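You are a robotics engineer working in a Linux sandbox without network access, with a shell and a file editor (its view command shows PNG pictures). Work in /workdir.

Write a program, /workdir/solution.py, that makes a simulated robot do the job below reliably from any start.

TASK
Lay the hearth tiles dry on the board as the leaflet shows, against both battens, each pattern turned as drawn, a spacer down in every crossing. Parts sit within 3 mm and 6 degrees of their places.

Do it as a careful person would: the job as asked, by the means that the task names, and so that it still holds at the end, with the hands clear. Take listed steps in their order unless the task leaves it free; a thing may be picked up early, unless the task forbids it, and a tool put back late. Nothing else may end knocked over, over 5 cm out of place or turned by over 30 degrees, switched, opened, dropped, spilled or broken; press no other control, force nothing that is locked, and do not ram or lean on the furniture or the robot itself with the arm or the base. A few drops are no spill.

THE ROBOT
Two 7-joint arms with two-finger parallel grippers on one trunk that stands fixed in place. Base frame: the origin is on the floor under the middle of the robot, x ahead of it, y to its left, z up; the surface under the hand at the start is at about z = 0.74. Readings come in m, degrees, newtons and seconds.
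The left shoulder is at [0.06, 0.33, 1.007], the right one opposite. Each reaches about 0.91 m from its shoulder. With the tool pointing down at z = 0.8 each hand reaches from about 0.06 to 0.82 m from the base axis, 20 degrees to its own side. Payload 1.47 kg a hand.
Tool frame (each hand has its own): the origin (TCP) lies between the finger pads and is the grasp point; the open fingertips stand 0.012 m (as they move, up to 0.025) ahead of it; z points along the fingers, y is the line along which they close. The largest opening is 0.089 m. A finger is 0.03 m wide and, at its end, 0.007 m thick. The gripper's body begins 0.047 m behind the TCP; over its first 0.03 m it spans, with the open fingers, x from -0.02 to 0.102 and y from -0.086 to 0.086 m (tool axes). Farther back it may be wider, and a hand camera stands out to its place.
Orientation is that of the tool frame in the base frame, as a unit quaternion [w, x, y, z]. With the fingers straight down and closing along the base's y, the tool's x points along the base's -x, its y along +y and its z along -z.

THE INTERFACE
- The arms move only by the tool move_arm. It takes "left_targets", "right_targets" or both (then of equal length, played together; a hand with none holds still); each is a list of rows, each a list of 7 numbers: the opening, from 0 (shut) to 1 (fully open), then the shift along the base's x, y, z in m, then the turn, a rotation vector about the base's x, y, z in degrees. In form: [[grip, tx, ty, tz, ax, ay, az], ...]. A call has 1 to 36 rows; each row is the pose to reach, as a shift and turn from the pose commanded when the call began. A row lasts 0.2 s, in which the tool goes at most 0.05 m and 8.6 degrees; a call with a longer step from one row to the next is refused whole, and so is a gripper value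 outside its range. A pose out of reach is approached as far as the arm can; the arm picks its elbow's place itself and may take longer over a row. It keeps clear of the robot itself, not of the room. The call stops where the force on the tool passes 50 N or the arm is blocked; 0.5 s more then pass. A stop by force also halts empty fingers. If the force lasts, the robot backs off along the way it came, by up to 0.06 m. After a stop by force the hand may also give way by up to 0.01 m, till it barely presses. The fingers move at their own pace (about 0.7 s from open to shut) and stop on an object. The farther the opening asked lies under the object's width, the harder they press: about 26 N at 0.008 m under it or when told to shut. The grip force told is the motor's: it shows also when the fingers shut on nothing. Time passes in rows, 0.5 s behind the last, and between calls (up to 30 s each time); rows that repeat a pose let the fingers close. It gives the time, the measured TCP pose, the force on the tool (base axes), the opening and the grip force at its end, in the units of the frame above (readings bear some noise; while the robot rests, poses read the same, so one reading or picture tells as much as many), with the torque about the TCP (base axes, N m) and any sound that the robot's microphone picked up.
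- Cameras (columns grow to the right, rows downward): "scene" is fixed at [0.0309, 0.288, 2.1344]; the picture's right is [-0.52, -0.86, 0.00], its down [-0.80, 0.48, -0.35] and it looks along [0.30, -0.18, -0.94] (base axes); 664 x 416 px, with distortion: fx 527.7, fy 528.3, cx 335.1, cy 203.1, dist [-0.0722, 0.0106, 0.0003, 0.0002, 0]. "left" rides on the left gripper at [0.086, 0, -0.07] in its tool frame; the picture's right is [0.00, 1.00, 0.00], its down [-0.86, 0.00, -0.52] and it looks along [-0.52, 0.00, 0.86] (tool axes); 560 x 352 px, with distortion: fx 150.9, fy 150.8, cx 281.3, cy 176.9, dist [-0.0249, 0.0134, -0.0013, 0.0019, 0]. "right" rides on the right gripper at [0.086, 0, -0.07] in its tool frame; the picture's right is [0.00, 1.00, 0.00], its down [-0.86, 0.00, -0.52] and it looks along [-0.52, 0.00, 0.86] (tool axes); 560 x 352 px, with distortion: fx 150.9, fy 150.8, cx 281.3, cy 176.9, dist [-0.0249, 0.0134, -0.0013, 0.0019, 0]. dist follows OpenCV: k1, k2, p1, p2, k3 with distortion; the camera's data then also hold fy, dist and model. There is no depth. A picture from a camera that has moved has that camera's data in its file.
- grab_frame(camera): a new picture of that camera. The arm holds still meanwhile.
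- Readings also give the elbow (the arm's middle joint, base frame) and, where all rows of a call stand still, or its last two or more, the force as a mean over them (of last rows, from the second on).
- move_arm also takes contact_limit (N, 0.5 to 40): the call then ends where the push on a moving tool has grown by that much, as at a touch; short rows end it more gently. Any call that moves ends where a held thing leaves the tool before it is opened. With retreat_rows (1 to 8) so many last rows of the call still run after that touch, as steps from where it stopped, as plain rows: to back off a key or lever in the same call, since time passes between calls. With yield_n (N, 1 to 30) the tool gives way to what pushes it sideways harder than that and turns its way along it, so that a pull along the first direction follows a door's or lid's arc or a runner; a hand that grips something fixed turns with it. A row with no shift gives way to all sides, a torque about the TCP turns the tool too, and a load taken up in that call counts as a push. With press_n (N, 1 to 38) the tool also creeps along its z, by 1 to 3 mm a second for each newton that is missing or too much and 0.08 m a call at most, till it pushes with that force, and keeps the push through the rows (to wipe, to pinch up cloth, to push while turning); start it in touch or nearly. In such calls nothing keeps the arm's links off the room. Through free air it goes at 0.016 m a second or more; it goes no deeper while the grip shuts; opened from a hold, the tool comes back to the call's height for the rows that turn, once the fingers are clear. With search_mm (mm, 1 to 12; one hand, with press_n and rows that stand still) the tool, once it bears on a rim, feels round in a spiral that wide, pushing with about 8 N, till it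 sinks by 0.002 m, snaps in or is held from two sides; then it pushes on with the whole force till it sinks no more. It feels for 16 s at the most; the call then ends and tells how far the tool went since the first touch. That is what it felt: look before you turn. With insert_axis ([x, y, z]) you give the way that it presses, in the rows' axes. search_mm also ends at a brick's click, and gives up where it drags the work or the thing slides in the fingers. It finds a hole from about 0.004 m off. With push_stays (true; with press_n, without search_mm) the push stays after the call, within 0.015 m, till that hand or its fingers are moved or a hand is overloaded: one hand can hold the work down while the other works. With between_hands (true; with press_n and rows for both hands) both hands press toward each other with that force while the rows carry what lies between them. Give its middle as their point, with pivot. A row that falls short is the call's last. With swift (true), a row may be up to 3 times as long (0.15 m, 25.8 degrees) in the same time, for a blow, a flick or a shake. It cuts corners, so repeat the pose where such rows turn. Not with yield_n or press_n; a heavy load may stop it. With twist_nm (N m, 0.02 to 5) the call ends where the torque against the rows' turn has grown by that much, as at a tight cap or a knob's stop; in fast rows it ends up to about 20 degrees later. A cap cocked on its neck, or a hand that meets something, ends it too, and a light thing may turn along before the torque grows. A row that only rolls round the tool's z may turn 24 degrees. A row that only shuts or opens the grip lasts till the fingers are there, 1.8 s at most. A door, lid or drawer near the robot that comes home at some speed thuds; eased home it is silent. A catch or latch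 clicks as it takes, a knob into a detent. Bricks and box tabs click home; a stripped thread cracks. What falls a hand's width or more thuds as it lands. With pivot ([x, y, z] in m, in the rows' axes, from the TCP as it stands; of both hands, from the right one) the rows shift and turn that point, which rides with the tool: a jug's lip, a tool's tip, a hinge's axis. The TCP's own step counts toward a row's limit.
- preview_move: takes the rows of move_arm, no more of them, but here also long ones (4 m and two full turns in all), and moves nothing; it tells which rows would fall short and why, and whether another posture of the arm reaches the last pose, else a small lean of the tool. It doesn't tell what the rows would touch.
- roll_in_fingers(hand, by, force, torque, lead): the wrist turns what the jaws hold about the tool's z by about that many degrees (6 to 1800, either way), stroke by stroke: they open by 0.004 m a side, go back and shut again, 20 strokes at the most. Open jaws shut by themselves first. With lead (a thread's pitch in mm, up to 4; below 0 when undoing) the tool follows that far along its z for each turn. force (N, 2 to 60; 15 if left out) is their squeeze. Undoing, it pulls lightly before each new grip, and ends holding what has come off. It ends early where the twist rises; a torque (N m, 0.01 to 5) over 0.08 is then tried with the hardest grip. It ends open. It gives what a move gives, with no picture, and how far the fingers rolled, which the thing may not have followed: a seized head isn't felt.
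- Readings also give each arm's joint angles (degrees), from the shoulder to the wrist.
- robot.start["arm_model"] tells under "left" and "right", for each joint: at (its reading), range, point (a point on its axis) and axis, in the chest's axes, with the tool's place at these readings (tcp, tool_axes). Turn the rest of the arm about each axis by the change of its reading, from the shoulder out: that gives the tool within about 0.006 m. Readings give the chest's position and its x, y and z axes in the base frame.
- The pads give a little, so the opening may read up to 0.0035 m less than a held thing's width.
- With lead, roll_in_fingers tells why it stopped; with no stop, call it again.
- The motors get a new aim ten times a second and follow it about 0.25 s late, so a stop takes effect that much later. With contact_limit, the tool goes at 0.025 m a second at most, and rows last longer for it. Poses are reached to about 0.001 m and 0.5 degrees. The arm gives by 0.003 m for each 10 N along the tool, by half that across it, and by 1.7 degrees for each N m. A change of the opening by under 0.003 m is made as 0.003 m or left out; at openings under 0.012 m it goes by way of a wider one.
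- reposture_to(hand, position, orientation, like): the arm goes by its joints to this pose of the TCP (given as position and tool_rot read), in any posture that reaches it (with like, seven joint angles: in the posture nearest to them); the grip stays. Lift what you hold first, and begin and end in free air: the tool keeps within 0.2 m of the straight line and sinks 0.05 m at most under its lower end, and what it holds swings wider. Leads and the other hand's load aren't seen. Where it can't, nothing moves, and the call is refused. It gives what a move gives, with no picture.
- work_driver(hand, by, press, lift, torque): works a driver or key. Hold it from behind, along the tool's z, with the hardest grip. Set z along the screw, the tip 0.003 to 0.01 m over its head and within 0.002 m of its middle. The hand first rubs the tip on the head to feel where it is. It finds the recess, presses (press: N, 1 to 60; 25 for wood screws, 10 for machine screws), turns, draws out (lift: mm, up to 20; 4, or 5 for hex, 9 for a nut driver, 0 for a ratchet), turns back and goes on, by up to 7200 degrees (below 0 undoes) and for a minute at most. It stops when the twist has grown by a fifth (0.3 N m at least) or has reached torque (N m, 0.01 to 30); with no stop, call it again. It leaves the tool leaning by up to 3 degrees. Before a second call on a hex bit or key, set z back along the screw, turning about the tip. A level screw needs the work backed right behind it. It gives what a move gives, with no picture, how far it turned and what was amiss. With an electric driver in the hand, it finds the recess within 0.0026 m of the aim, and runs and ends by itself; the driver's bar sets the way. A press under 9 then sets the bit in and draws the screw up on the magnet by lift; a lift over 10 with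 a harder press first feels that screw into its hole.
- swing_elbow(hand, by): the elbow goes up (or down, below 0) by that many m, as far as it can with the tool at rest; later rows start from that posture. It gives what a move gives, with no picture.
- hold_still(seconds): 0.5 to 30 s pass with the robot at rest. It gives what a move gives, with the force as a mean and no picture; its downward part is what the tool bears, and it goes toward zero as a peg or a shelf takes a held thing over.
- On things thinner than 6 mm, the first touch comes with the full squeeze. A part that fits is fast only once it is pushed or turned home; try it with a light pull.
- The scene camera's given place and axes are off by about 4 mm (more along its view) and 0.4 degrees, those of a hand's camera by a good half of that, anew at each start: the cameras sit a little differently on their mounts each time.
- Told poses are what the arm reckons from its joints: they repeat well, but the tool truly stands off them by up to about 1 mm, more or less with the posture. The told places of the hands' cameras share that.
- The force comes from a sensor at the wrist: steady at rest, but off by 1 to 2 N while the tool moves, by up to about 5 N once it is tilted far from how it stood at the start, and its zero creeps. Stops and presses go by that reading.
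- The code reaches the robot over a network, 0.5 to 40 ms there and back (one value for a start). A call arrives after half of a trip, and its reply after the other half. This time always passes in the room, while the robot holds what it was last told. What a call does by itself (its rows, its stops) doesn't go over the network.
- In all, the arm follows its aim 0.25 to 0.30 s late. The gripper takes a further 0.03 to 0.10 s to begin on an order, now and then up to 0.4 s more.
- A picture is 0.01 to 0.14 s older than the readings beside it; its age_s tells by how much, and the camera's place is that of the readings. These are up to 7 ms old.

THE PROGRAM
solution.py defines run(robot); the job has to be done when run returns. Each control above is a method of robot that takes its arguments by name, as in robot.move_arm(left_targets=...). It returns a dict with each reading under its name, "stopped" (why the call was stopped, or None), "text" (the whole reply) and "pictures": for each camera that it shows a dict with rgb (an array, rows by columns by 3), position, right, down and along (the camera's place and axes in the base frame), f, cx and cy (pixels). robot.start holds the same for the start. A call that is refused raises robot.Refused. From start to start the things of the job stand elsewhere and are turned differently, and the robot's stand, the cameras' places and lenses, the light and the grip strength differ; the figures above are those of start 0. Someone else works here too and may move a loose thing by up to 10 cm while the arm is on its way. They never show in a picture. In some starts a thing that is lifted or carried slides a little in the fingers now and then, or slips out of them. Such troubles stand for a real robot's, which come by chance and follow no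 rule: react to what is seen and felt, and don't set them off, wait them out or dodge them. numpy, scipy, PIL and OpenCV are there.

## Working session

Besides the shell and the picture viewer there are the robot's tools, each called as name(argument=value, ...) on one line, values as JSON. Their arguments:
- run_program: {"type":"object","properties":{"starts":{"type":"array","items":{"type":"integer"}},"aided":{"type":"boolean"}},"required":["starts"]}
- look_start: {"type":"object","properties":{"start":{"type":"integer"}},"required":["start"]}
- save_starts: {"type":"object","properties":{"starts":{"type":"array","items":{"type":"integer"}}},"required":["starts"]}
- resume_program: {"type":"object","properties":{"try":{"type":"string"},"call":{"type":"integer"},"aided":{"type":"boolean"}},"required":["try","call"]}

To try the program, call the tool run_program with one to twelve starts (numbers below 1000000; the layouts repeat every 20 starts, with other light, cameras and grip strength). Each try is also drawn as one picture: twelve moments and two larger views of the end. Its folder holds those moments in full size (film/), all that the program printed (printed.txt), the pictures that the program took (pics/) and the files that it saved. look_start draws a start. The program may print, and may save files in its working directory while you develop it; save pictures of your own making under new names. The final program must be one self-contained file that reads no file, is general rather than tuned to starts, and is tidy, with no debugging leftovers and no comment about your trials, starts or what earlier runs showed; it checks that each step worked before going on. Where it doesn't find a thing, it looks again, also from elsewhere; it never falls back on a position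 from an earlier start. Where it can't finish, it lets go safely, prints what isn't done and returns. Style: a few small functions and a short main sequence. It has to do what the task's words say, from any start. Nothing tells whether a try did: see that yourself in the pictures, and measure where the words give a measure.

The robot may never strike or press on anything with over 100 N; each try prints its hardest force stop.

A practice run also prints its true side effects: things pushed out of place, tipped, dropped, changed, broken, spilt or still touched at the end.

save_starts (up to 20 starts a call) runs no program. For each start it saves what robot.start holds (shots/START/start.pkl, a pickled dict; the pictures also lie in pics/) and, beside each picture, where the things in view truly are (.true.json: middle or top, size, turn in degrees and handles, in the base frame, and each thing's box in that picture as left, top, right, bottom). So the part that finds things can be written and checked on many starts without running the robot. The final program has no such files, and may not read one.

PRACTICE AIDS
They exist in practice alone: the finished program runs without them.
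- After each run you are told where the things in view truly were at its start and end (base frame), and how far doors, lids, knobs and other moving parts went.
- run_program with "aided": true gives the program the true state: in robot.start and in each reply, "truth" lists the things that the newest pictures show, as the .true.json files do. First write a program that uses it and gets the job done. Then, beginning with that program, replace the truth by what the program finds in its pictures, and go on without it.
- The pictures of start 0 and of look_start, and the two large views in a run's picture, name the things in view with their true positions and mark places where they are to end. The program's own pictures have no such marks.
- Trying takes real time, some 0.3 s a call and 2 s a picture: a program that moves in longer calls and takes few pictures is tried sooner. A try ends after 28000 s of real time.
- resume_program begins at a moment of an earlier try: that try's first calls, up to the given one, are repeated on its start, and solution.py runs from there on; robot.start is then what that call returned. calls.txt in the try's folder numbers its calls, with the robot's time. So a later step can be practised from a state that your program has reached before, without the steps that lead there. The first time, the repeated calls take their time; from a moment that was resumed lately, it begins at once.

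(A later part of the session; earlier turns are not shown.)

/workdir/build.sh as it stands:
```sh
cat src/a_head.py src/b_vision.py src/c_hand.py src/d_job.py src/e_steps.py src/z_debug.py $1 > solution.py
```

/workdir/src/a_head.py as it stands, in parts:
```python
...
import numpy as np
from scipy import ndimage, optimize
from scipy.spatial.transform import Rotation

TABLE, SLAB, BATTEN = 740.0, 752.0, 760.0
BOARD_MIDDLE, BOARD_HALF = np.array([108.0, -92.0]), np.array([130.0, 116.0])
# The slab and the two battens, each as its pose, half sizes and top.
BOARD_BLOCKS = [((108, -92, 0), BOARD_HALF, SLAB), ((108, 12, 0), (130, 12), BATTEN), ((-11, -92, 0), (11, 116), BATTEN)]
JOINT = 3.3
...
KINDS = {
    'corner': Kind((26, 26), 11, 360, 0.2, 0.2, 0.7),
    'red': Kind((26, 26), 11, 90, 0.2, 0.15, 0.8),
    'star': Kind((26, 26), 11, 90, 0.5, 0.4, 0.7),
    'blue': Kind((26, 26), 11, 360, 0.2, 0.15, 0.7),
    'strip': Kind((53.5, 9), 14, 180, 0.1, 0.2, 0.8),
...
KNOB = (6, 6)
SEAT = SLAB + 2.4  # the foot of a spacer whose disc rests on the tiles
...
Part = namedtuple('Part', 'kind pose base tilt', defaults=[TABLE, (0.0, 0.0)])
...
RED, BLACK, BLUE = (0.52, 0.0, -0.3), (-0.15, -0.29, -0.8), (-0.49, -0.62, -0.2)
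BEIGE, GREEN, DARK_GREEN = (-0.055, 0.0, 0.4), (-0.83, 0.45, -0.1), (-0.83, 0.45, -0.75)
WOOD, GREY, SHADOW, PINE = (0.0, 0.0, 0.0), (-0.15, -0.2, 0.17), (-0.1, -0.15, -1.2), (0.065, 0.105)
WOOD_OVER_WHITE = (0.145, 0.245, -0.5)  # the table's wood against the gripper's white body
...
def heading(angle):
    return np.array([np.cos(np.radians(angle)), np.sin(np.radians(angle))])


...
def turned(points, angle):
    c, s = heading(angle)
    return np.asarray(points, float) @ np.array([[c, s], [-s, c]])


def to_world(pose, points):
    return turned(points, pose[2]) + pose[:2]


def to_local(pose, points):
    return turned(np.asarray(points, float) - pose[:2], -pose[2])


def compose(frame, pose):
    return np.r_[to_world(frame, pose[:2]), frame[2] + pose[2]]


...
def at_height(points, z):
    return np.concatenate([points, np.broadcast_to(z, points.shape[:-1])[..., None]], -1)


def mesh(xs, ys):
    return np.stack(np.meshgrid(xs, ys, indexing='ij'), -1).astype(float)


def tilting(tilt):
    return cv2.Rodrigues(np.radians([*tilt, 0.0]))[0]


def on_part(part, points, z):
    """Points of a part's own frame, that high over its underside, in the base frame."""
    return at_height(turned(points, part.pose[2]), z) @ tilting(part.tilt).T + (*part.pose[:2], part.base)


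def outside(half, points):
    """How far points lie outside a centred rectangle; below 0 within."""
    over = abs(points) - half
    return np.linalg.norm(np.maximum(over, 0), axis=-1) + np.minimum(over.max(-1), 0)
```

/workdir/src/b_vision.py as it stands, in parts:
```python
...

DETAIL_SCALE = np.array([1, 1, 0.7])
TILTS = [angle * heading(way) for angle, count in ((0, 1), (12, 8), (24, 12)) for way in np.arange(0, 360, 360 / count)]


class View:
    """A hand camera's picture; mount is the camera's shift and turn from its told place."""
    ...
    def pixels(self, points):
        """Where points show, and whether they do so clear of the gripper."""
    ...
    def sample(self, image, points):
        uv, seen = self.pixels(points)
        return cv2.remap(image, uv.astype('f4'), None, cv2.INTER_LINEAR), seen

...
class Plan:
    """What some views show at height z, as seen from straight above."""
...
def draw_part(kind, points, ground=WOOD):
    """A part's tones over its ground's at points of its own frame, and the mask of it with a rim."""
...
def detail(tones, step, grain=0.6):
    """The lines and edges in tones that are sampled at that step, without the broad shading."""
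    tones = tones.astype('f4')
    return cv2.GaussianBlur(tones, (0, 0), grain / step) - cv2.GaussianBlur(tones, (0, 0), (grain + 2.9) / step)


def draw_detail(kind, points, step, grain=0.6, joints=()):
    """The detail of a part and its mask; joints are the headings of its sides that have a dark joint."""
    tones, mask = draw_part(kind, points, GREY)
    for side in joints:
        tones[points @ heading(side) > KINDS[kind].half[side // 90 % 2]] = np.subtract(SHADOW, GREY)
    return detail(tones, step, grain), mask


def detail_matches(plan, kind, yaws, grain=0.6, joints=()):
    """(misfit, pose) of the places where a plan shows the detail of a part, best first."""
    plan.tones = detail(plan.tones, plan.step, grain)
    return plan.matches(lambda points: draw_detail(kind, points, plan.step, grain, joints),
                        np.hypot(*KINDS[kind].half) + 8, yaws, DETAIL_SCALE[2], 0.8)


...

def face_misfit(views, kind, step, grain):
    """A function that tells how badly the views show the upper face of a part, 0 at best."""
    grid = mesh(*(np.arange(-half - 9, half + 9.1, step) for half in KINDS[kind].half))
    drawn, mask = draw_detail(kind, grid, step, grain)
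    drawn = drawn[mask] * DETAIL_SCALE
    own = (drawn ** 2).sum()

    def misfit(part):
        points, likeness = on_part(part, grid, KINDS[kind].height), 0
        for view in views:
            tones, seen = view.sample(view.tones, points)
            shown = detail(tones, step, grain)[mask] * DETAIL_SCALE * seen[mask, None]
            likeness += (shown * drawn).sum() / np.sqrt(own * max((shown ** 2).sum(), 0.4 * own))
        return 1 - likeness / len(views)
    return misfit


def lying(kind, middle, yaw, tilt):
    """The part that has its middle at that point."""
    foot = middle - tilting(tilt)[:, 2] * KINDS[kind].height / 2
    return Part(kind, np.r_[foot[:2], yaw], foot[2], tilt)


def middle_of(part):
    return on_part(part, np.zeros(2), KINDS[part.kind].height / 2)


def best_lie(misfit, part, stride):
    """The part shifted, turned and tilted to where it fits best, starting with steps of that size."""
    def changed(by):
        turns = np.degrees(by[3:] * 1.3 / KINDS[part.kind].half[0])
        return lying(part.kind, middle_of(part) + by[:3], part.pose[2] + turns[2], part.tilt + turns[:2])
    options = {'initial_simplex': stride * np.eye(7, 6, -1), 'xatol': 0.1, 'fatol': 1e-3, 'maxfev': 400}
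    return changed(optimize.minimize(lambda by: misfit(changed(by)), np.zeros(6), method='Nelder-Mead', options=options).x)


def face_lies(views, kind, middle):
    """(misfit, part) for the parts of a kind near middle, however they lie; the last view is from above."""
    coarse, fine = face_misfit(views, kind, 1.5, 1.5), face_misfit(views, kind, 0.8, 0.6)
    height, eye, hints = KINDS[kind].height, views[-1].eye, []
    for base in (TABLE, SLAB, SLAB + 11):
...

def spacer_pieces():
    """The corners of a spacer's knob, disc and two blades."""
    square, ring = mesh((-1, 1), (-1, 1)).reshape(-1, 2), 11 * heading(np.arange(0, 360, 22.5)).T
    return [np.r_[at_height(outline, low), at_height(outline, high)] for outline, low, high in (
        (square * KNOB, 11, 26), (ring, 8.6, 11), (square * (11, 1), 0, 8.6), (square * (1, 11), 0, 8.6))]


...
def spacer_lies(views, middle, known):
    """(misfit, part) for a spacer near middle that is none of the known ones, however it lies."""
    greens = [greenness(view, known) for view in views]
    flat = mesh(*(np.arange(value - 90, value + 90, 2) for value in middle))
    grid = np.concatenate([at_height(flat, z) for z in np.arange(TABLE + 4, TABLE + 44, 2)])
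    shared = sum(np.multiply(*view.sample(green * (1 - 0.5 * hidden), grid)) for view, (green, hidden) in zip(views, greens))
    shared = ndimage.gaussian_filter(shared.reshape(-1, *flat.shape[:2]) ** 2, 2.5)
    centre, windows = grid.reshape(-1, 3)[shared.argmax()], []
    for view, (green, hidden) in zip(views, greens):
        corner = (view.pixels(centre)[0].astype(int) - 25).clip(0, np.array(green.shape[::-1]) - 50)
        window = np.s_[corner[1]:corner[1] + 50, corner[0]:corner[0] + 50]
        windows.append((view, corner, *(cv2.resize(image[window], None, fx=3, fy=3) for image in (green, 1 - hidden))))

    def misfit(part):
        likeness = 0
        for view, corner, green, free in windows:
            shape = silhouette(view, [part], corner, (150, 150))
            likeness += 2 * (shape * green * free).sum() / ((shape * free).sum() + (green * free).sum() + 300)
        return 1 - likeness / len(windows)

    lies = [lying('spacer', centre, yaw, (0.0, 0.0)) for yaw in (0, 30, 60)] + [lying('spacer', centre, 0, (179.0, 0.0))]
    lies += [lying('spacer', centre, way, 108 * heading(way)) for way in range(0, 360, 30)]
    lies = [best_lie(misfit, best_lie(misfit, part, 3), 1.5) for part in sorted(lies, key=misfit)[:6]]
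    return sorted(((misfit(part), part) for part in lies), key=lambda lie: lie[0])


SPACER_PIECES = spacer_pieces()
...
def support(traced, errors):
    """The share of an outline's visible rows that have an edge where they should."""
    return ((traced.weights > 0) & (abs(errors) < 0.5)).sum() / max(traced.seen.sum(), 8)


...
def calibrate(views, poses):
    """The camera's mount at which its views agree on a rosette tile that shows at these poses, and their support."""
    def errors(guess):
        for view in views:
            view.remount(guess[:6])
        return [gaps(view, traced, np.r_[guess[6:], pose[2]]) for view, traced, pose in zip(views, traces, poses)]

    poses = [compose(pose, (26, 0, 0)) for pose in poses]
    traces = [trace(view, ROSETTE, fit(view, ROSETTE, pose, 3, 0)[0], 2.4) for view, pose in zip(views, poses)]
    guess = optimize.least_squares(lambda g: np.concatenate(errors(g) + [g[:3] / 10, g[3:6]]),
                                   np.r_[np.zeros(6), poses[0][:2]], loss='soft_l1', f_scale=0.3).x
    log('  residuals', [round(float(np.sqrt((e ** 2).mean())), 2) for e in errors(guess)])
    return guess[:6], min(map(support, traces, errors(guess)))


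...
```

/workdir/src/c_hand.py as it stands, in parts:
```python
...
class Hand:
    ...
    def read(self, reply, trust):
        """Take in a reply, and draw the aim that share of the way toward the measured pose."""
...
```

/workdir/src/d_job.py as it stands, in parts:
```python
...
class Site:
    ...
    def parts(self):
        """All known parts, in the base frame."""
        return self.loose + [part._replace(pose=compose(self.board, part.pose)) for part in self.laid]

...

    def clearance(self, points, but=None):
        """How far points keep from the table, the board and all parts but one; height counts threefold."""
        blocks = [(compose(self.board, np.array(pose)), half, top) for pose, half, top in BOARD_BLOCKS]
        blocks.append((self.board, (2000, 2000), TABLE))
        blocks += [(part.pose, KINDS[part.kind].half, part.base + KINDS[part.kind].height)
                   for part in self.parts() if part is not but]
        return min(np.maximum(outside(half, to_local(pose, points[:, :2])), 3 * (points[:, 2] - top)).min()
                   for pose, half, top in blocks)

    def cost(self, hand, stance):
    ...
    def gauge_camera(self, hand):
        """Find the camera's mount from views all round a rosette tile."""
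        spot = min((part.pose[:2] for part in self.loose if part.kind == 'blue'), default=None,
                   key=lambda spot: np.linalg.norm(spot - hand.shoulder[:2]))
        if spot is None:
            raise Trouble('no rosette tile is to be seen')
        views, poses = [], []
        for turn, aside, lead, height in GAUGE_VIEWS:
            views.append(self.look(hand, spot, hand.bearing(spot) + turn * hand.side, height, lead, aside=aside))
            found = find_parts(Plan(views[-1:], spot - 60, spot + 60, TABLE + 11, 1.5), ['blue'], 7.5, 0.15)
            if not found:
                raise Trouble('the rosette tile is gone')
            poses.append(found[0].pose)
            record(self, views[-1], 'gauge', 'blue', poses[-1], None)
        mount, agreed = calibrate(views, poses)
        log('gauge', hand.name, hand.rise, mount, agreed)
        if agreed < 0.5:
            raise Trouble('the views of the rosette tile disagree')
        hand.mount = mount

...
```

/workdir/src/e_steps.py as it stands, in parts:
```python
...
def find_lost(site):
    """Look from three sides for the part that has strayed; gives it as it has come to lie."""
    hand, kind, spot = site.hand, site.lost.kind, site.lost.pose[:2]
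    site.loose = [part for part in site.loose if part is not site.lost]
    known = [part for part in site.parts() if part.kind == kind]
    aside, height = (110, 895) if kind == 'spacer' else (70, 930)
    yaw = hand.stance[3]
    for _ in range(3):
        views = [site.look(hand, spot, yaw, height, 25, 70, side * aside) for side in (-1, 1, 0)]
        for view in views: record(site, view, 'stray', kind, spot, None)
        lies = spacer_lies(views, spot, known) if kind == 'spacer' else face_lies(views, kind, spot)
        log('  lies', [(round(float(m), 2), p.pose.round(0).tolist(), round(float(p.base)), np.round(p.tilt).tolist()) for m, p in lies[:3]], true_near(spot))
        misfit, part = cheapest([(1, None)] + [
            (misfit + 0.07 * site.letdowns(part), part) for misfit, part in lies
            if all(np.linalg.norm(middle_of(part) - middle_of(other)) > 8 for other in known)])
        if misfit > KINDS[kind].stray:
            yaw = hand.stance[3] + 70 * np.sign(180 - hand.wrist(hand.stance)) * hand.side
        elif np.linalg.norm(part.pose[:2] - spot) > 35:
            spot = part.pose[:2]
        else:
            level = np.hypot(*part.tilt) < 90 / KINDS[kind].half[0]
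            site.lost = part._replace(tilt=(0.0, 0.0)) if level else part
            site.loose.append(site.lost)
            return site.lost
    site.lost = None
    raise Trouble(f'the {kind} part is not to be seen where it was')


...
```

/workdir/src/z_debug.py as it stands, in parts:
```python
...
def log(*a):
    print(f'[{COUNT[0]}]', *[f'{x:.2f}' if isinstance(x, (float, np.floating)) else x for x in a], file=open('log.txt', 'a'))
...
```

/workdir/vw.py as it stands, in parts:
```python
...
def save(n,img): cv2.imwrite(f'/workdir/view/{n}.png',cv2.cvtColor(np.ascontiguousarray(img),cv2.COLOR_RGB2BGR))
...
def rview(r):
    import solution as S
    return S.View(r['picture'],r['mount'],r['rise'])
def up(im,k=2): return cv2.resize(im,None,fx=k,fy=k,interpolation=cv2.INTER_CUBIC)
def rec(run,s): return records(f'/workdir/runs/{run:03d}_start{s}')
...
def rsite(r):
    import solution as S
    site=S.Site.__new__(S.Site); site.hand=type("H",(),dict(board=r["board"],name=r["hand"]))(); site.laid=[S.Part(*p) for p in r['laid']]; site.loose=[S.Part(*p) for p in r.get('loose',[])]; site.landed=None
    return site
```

```bash
cd /workdir && cp -r src src_v3 && python - <<'E'
import re
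def sub(f,a,b,n=1):
    s=open(f).read(); assert s.count(a)>=1,(f,a); 
    if n==1: assert s.count(a)==1,(f,a,s.count(a))
    open(f,'w').write(s.replace(a,b))
A,B,C,D,E_='src/a_head.py','src/b_vision.py','src/c_hand.py','src/d_job.py','src/e_steps.py'
sub(A,"from scipy import ndimage, optimize\n","from scipy import ndimage, optimize\nfrom scipy.spatial import ConvexHull\n")
sub(A,"WOOD, GREY, SHADOW, PINE = (0.0, 0.0, 0.0), (-0.15, -0.2, 0.17), (-0.1, -0.15, -1.2), (0.065, 0.105)",
"WOOD, PINE = (0.0, 0.0, 0.0), (0.065, 0.105)\nGREY, SHADOW = (-0.15, -0.2, -0.6), (-0.1, -0.15, -1.2)  # the slab in a part's shade, and a joint")
open(A,'a').write('''

def resting(kind, pose, blocks):
    """The part at that pose as it comes to rest on blocks, each given as its pose, half sizes and top."""
    grid = mesh(*(np.linspace(-half, half, int(half)) for half in KINDS[kind].half)).reshape(-1, 2)
    points = to_world(pose, grid)
    ground = np.max([(abs(to_local(at, points)) < np.subtract(half, 1)).all(1) * top for at, half, top in blocks], 0)
    facets = ConvexHull(np.r_[at_height(points - pose[:2], ground), np.zeros((1, 3))]).equations
    x, y, z, offset = min(facets[facets[:, 2] > 0.05], key=lambda facet: -facet[3] / facet[2])
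    slope = np.degrees(np.arctan2(np.hypot(x, y), z)).round(1)
    return Part(kind, pose, -offset / z, slope * heading(np.degrees(np.arctan2(x, -y))))
''')
sub(B,"DETAIL_SCALE = np.array([1, 1, 0.7])\nTILTS = [angle * heading(way) for angle, count in ((0, 1), (12, 8), (24, 12)) for way in np.arange(0, 360, 360 / count)]\n\n\n","")
sub(B,"yaws, DETAIL_SCALE[2], 0.8)","yaws, 1, 0.8)")
s=open(B).read()
i,j=s.index('def face_misfit'),s.index('def spacer_pieces')
s=s[:i]+'''def face_misfit(views, kind, step, grain):
    """A function that tells how badly the views show the lines and colours of a part's upper face, 0 at best."""
    grid = mesh(*(np.arange(-half - 9, half + 9.1, step) for half in KINDS[kind].half))
    lines, mask = draw_detail(kind, grid, step, grain)
    lines, inner = lines[mask], outside(KINDS[kind].half, grid) < -1
    colours, own = draw_part(kind, grid)[0][inner], (lines ** 2).sum()

    def misfit(part):
        points, total = on_part(part, grid, KINDS[kind].height), 0
        for view in views:
            tones, seen = view.sample(view.tones, points)
            shown = detail(tones, step, grain)[mask] * seen[mask, None]
            total += 1 - (shown * lines).sum() / np.sqrt(own * max((shown ** 2).sum(), 0.4 * own))
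            total += np.interp(np.linalg.norm((tones[inner] - colours) * (1, 1, 0.5), axis=1), (0.25, 0.5), (0, 1)).mean()
        return total / len(views)
    return misfit


def best_near(misfit, changed, size, stride):
    """The best fitting changed(by), with by of that size sought from 0 on in steps of stride at first."""
    options = {'initial_simplex': stride * np.eye(size + 1, size, -1), 'xatol': 0.1, 'fatol': 1e-3, 'maxfev': 60 * size}
    return changed(optimize.minimize(lambda by: misfit(changed(by)), np.zeros(size), method='Nelder-Mead', options=options).x)


def face_lies(views, kind, middle, blocks):
    """(misfit, part) for the parts of a kind that rest on the blocks near middle; the last view is from above."""
    def moved(part, by):
        return resting(kind, part.pose + by * (1, 1, 60 / shape.half[0]), blocks)

    coarse, fine = face_misfit(views, kind, 1.5, 1.5), face_misfit(views, kind, 0.8, 0.6)
    shape, hints, lies = KINDS[kind], [], []
    for base in (TABLE, SLAB, SLAB + 11):
        plan = Plan(views[-1:], middle - 140, middle + 140, base + shape.height, 1.5)
        matches = detail_matches(plan, kind, np.arange(0, shape.symmetry, 3 if kind == 'strip' else 5), 1.5)
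        hints += [resting(kind, pose, blocks) for _, pose in matches if np.linalg.norm(pose[:2] - middle) < 90]
    hints.sort(key=coarse)
    while hints and len(lies) < 5:
        part = min((moved(hints[0], np.r_[by, 0]) for by in mesh(*[np.arange(-6, 7, 3)] * 2).reshape(-1, 2)), key=coarse)
        for misfit, stride in ((coarse, 2), (fine, 0.8)):
            part = best_near(misfit, lambda by: moved(part, by), 3, stride)
        lies.append((fine(part), part))
        hints = [hint for hint in hints[1:] if np.linalg.norm(hint.pose[:2] - part.pose[:2]) > 6]
    return sorted(lies, key=lambda lie: lie[0])


def lying(kind, middle, yaw, tilt):
    """The part that has its middle at that point."""
    foot = middle - tilting(tilt)[:, 2] * KINDS[kind].height / 2
    return Part(kind, np.r_[foot[:2], yaw], foot[2], tilt)


def middle_of(part):
    return on_part(part, np.zeros(2), KINDS[part.kind].height / 2)


'''+s[j:]
open(B,'w').write(s)
sub(B,"""    lies = [lying('spacer', centre, yaw, (0.0, 0.0))""","""    def improved(part, stride):
        return best_near(misfit, lambda by: lying('spacer', middle_of(part) + by[:3], part.pose[2] + 7 * by[5],
                                                  part.tilt + 7 * by[3:5]), 6, stride)

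    lies = [lying('spacer', centre, yaw, (0.0, 0.0))""")
sub(B,"[best_lie(misfit, best_lie(misfit, part, 3), 1.5) for","[improved(improved(part, 3), 1.5) for")
sub(B,"and their support.\"\"\"\n    def errors","and how far they do not.\"\"\"\n    def errors")
sub(B,"min(map(support, traces, errors(guess)))","max(np.median(abs(error)) for error in errors(guess))")
sub(D,"""        mount, agreed = calibrate(views, poses)
        log('gauge', hand.name, hand.rise, mount, agreed)
        if agreed < 0.5:""","""        mount, doubt = calibrate(views, poses)
        log('gauge', hand.name, hand.rise, mount, doubt)
        if doubt > 1.2:""")
sub(D,'''    def clearance(self, points, but=None):
        """How far points keep from the table, the board and all parts but one; height counts threefold."""
        blocks = [(compose(self.board, np.array(pose)), half, top) for pose, half, top in BOARD_BLOCKS]
        blocks.append((self.board, (2000, 2000), TABLE))
        blocks += [(part.pose, KINDS[part.kind].half, part.base + KINDS[part.kind].height)
                   for part in self.parts() if part is not but]
        return min(np.maximum(outside(half, to_local(pose, points[:, :2])), 3 * (points[:, 2] - top)).min()
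                   for pose, half, top in blocks)
''','''    def blocks(self, but=None):
        """The table, the board and all parts but one, each as pose, half sizes and top."""
        blocks = [(compose(self.board, np.array(pose)), half, top) for pose, half, top in GROUND_BLOCKS]
        for part in self.parts():
            if part is not but:
                half = KNOB if part.kind == 'spacer' and part.base == SEAT else KINDS[part.kind].half
                blocks.append((part.pose, half, part.base + KINDS[part.kind].height))
        return blocks

    def clearance(self, points, but=None):
        """How far points keep from the blocks; height counts threefold."""
        return min(np.maximum(outside(half, to_local(pose, points[:, :2])), 3 * (points[:, 2] - top)).min()
                   for pose, half, top in self.blocks(but))
''')
sub(A,"""# The slab and the two battens, each as its pose, half sizes and top.
BOARD_BLOCKS = [((108, -92, 0), BOARD_HALF, SLAB), ((108, 12, 0), (130, 12), BATTEN), ((-11, -92, 0), (11, 116), BATTEN)]""",
"""# The table, the slab and the two battens, each as its pose, half sizes and top.
GROUND_BLOCKS = [((0, 0, 0), (2000, 2000), TABLE), ((108, -92, 0), BOARD_HALF, SLAB),
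                 ((108, 12, 0), (130, 12), BATTEN), ((-11, -92, 0), (11, 116), BATTEN)]""")
sub(E_,"face_lies(views, kind, spot)","face_lies(views, kind, spot, site.blocks())")
E
sh build.sh; cat > t20.py <<'E'
import vw, numpy as np, cv2, solution as S, sys, time
def show(views,part,spot):
    ims=[]
    for v in views:
        uv=v.pixels(np.r_[spot,755.])[0].astype(int); c=(uv-(70,60)).clip(0,(420,232))
        im=vw.up(np.clip(v.rgb[c[1]:c[1]+120,c[0]:c[0]+140]*(110/np.median(v.rgb[:170]))**.7,0,255).astype('u1'),2).copy()
        if part.kind=='spacer':
            for pc in S.SPACER_PIECES[:2]:
                q=v.pixels(S.on_part(part,pc[:,:2],pc[:,2]))[0]; cv2.polylines(im,[cv2.convexHull(((q-c)*2+.5).round().astype('i4'))],True,(255,255,0))
        else:
            q=v.pixels(S.on_part(part,np.array(S.KINDS[part.kind].half)*[[1,1],[1,-1],[-1,-1],[-1,1]],S.KINDS[part.kind].height))[0]
            for p in ((q-c)*2+.5).round().astype(int): cv2.circle(im,tuple(map(int,p)),2,(0,255,0),-1)
        ims.append(im)
    return ims
def case(T):
    r=T[-1]; site=vw.rsite(r); views=[vw.rview(x) for x in T]; kind=r['kind']; spot=r['pose']
    lies=S.spacer_lies(views,spot,[p for p in site.parts() if p.kind==kind]) if kind=='spacer' else S.face_lies(views,kind,spot,site.blocks())
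    return views,lies
if __name__=='__main__':
  ims=[]
  for a in sys.argv[1:]:
    run,s,*sel=a.split(':'); R=[r for r in vw.rec(int(run),int(s)) if r['label']=='stray']
    for k in (eval(sel[0]) if sel else range(len(R)//3)):
        T=R[3*k:3*k+3]; t=time.time(); views,lies=case(T); S.LAST[0]=T[-1]['truth']
        key={'red':'plain','corner':'black and','spacer':'spacer','blue':'blue','star':'star'}.get(T[0]['kind'],'zzz')
        tr=[([round(1000*c) for c in x['centre']],x['yaw'],x.get('tilt')) for x in T[-1]['truth'] or [] if key in x['name'] and np.linalg.norm(np.array(x['centre'][:2])*1000-T[0]['pose'])<70]
        print(a.split(':')[0],k,T[0]['kind'],f'{time.time()-t:.0f}s',[(round(float(m),2),S.middle_of(p).round().astype(int).tolist(),round(p.pose[2]),round(float(np.hypot(*p.tilt)))) for m,p in lies[:2]],tr)
        if lies: ims+=show(views,lies[0][1],T[0]['pose'])[::2]
  vw.save('x',vw.grid(ims,6)[:1440])
E
python t20.py 24:17 27:8 27:10:0,2,8,22,26,30,34
```

```text
24 0 red 2s [(0.69, [510, 165, 746], 35, 0), (0.69, [510, 165, 746], 35, 0)] [([509, 166, 745], -145.0, 0)]
24 1 red 3s [(0.9, [625, 31, 763], 2, 12), (0.9, [625, 31, 763], 2, 13)] [([624, 32, 764], -178.0, 13)]
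24 2 red 3s [(0.68, [625, 32, 763], 2, 13), (0.68, [625, 31, 763], 2, 13)] [([624, 32, 764], -178.0, 13)]
24 3 corner 5s [(0.19, [543, 69, 758], 355, 0), (1.13, [540, 104, 765], 130, 12)] [([542, 69, 758], -5.0, 0)]
24 4 spacer 2s [(0.11, [440, 85, 752], 67, 2), (0.11, [440, 85, 752], -22, 2)] [([439, 86, 753], -112.0, 0)]
27 0 blue 5s [(0.23, [725, 300, 746], 257, 0), (0.23, [725, 300, 746], 256, 0)] [([726, 298, 745], -104.0, 0)]
27 1 corner 5s [(0.21, [566, 265, 746], 72, 0), (1.25, [591, 267, 746], 206, 0)] [([566, 265, 745], 72.0, 0)]
27 0 strip 5s [(0.75, [419, -156, 759], 8, 0), (0.75, [419, -156, 759], 8, 0)] []
27 2 strip 5s [(1.1, [401, -138, 768], 141, 14), (1.11, [371, -146, 766], 94, 14)] []
27 8 strip 5s [(1.01, [394, -129, 770], 138, 0), (1.02, [402, -135, 769], 141, 14)] []
27 22 strip 5s [(0.67, [417, -163, 759], 15, 0), (0.67, [417, -163, 759], 16, 0)] []
27 26 strip 5s [(1.02, [380, -149, 766], 97, 14), (1.03, [444, -137, 759], 6, 0)] []
27 30 strip 5s [(0.6, [426, -206, 747], 4, 0), (0.6, [426, -206, 747], 4, 0)] []
27 34 strip 4s [(0.38, [438, -225, 747], 175, 0), (0.38, [438, -225, 747], 175, 0)] []
```

View /workdir/view/x.png

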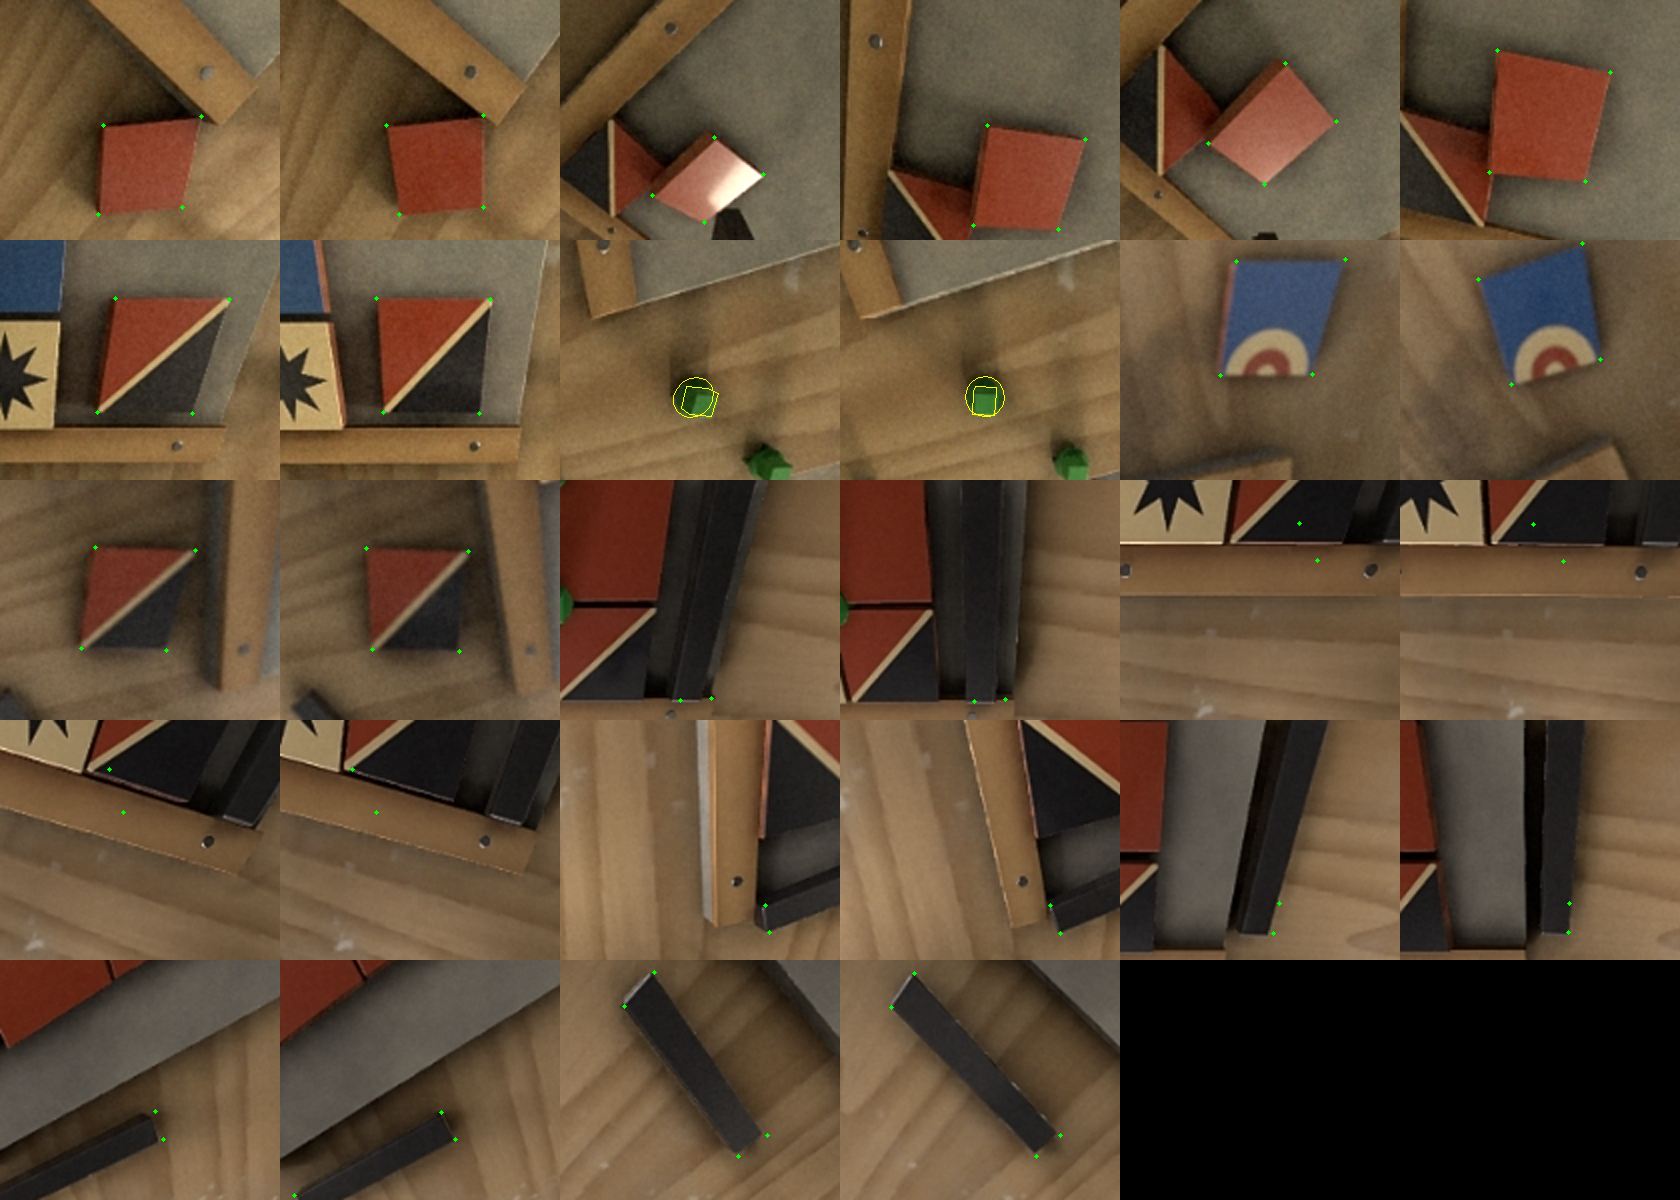

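```bash
cd /workdir && cat > ed.py <<'E'
def sub(f,a,b,n=1):
    s=open(f).read(); assert s.count(a)>=1,(f,a)
    if n==1: assert s.count(a)==1,(f,a,s.count(a))
    open(f,'w').write(s.replace(a,b))
def between(f,a,b,new):
    s=open(f).read(); i=s.index(a); j=s.index(b,i) if b else len(s)
    open(f,'w').write(s[:i]+new+s[j:])
A,B,C,D,E='src/a_head.py','src/b_vision.py','src/c_hand.py','src/d_job.py','src/e_steps.py'
E
python - <<'X'
from ed import *
between(B,'def face_misfit','def best_near','''def face_misfit(views, kind, step, grain):
    """A function that tells how badly the views show the lines and colours of a tile or strip, 0 at best."""
    half, height = KINDS[kind][:2]
    grid = mesh(*(np.arange(-side - 15, side + 15.1, step) for side in half))
    colours, face = draw_part(kind, grid)[0], outside(half, grid)
    wall, ground = (BLACK, GROUNDS[0]) if kind == 'strip' else (TERRACOTTA, GROUNDS[1])

    def misfit(part):
        points, total = on_part(part, grid, height), 0
        for view in views:
            eye = (view.eye - on_part(part, np.zeros(2), height)) @ tilting(part.tilt)
            slant = (grid - turned(eye[:2], -part.pose[2])) / eye[2]
            gap = np.min([(abs(grid + depth * slant) - half).max(-1) for depth in np.linspace(0, height, 3)], 0)
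            drawn = np.where(face[..., None] <= 0, colours, np.where(gap[..., None] <= 0, wall, ground))
            tones, seen = view.sample(view.tones, points)
            lines, shown = (detail(image, step, grain)[gap < 2.5] for image in (drawn, tones))
            shown, own = shown * seen[gap < 2.5, None], (lines ** 2).sum()
            total += 1 - (shown * lines).sum() / np.sqrt(own * max((shown ** 2).sum(), 0.4 * own))
            off = np.linalg.norm((tones - colours)[face < -1] * (1, 1, 0.5), axis=1)
            total += np.interp(off, (0.25, 0.5), (0, 1)).mean()
        return total / len(views)
    return misfit


GROUNDS = [(-0.08, -0.1, -0.1), GREY]
''')
sub(A,"WOOD, PINE = (0.0, 0.0, 0.0), (0.065, 0.105)","TERRACOTTA, WOOD, PINE = (0.45, 0.1, -0.7), (0.0, 0.0, 0.0), (0.065, 0.105)")
X
sh build.sh; python t20.py 24:17:0,1,2,3 27:8 27:10:0,1,2,8,22,26,30,34
```

```text
24 0 red 4s [(0.61, [510, 166, 746], 35, 0), (0.61, [510, 166, 746], 35, 0)] [([509, 166, 745], -145.0, 0)]
24 1 red 6s [(0.83, [625, 32, 763], 1, 13), (0.83, [625, 32, 763], 1, 13)] [([624, 32, 764], -178.0, 13)]
24 2 red 6s [(0.68, [625, 32, 763], 2, 13), (0.68, [625, 32, 763], 2, 13)] [([624, 32, 764], -178.0, 13)]
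24 3 corner 9s [(0.19, [543, 69, 758], 355, 0), (1.16, [539, 104, 765], 130, 12)] [([542, 69, 758], -5.0, 0)]
27 0 blue 10s [(0.31, [725, 299, 746], 256, 0), (0.31, [725, 299, 746], 256, 0)] [([726, 298, 745], -104.0, 0)]
27 1 corner 7s [(0.22, [566, 266, 746], 72, 0), (1.24, [591, 267, 746], 206, 0)] [([566, 265, 745], 72.0, 0)]
27 0 strip 8s [(0.72, [419, -155, 759], 7, 0), (0.72, [419, -155, 759], 7, 0)] []
27 1 strip 9s [(0.87, [402, -136, 769], 139, 14), (0.88, [407, -140, 768], 140, 14)] []
27 2 strip 8s [(1.04, [400, -136, 768], 137, 14), (1.04, [402, -137, 768], 138, 14)] []
27 8 strip 9s [(0.9, [401, -134, 769], 138, 14), (0.92, [401, -134, 769], 137, 14)] []
27 22 strip 10s [(0.56, [417, -163, 759], 14, 0), (0.56, [417, -163, 759], 14, 0)] []
27 26 strip 10s [(0.81, [427, -185, 752], 4, 34), (0.81, [427, -185, 752], 4, 34)] []
27 30 strip 8s [(0.57, [426, -207, 747], 4, 0), (0.57, [426, -206, 747], 4, 0)] []
27 34 strip 7s [(0.45, [438, -224, 747], 175, 0), (0.45, [438, -224, 747], 175, 0)] []
```

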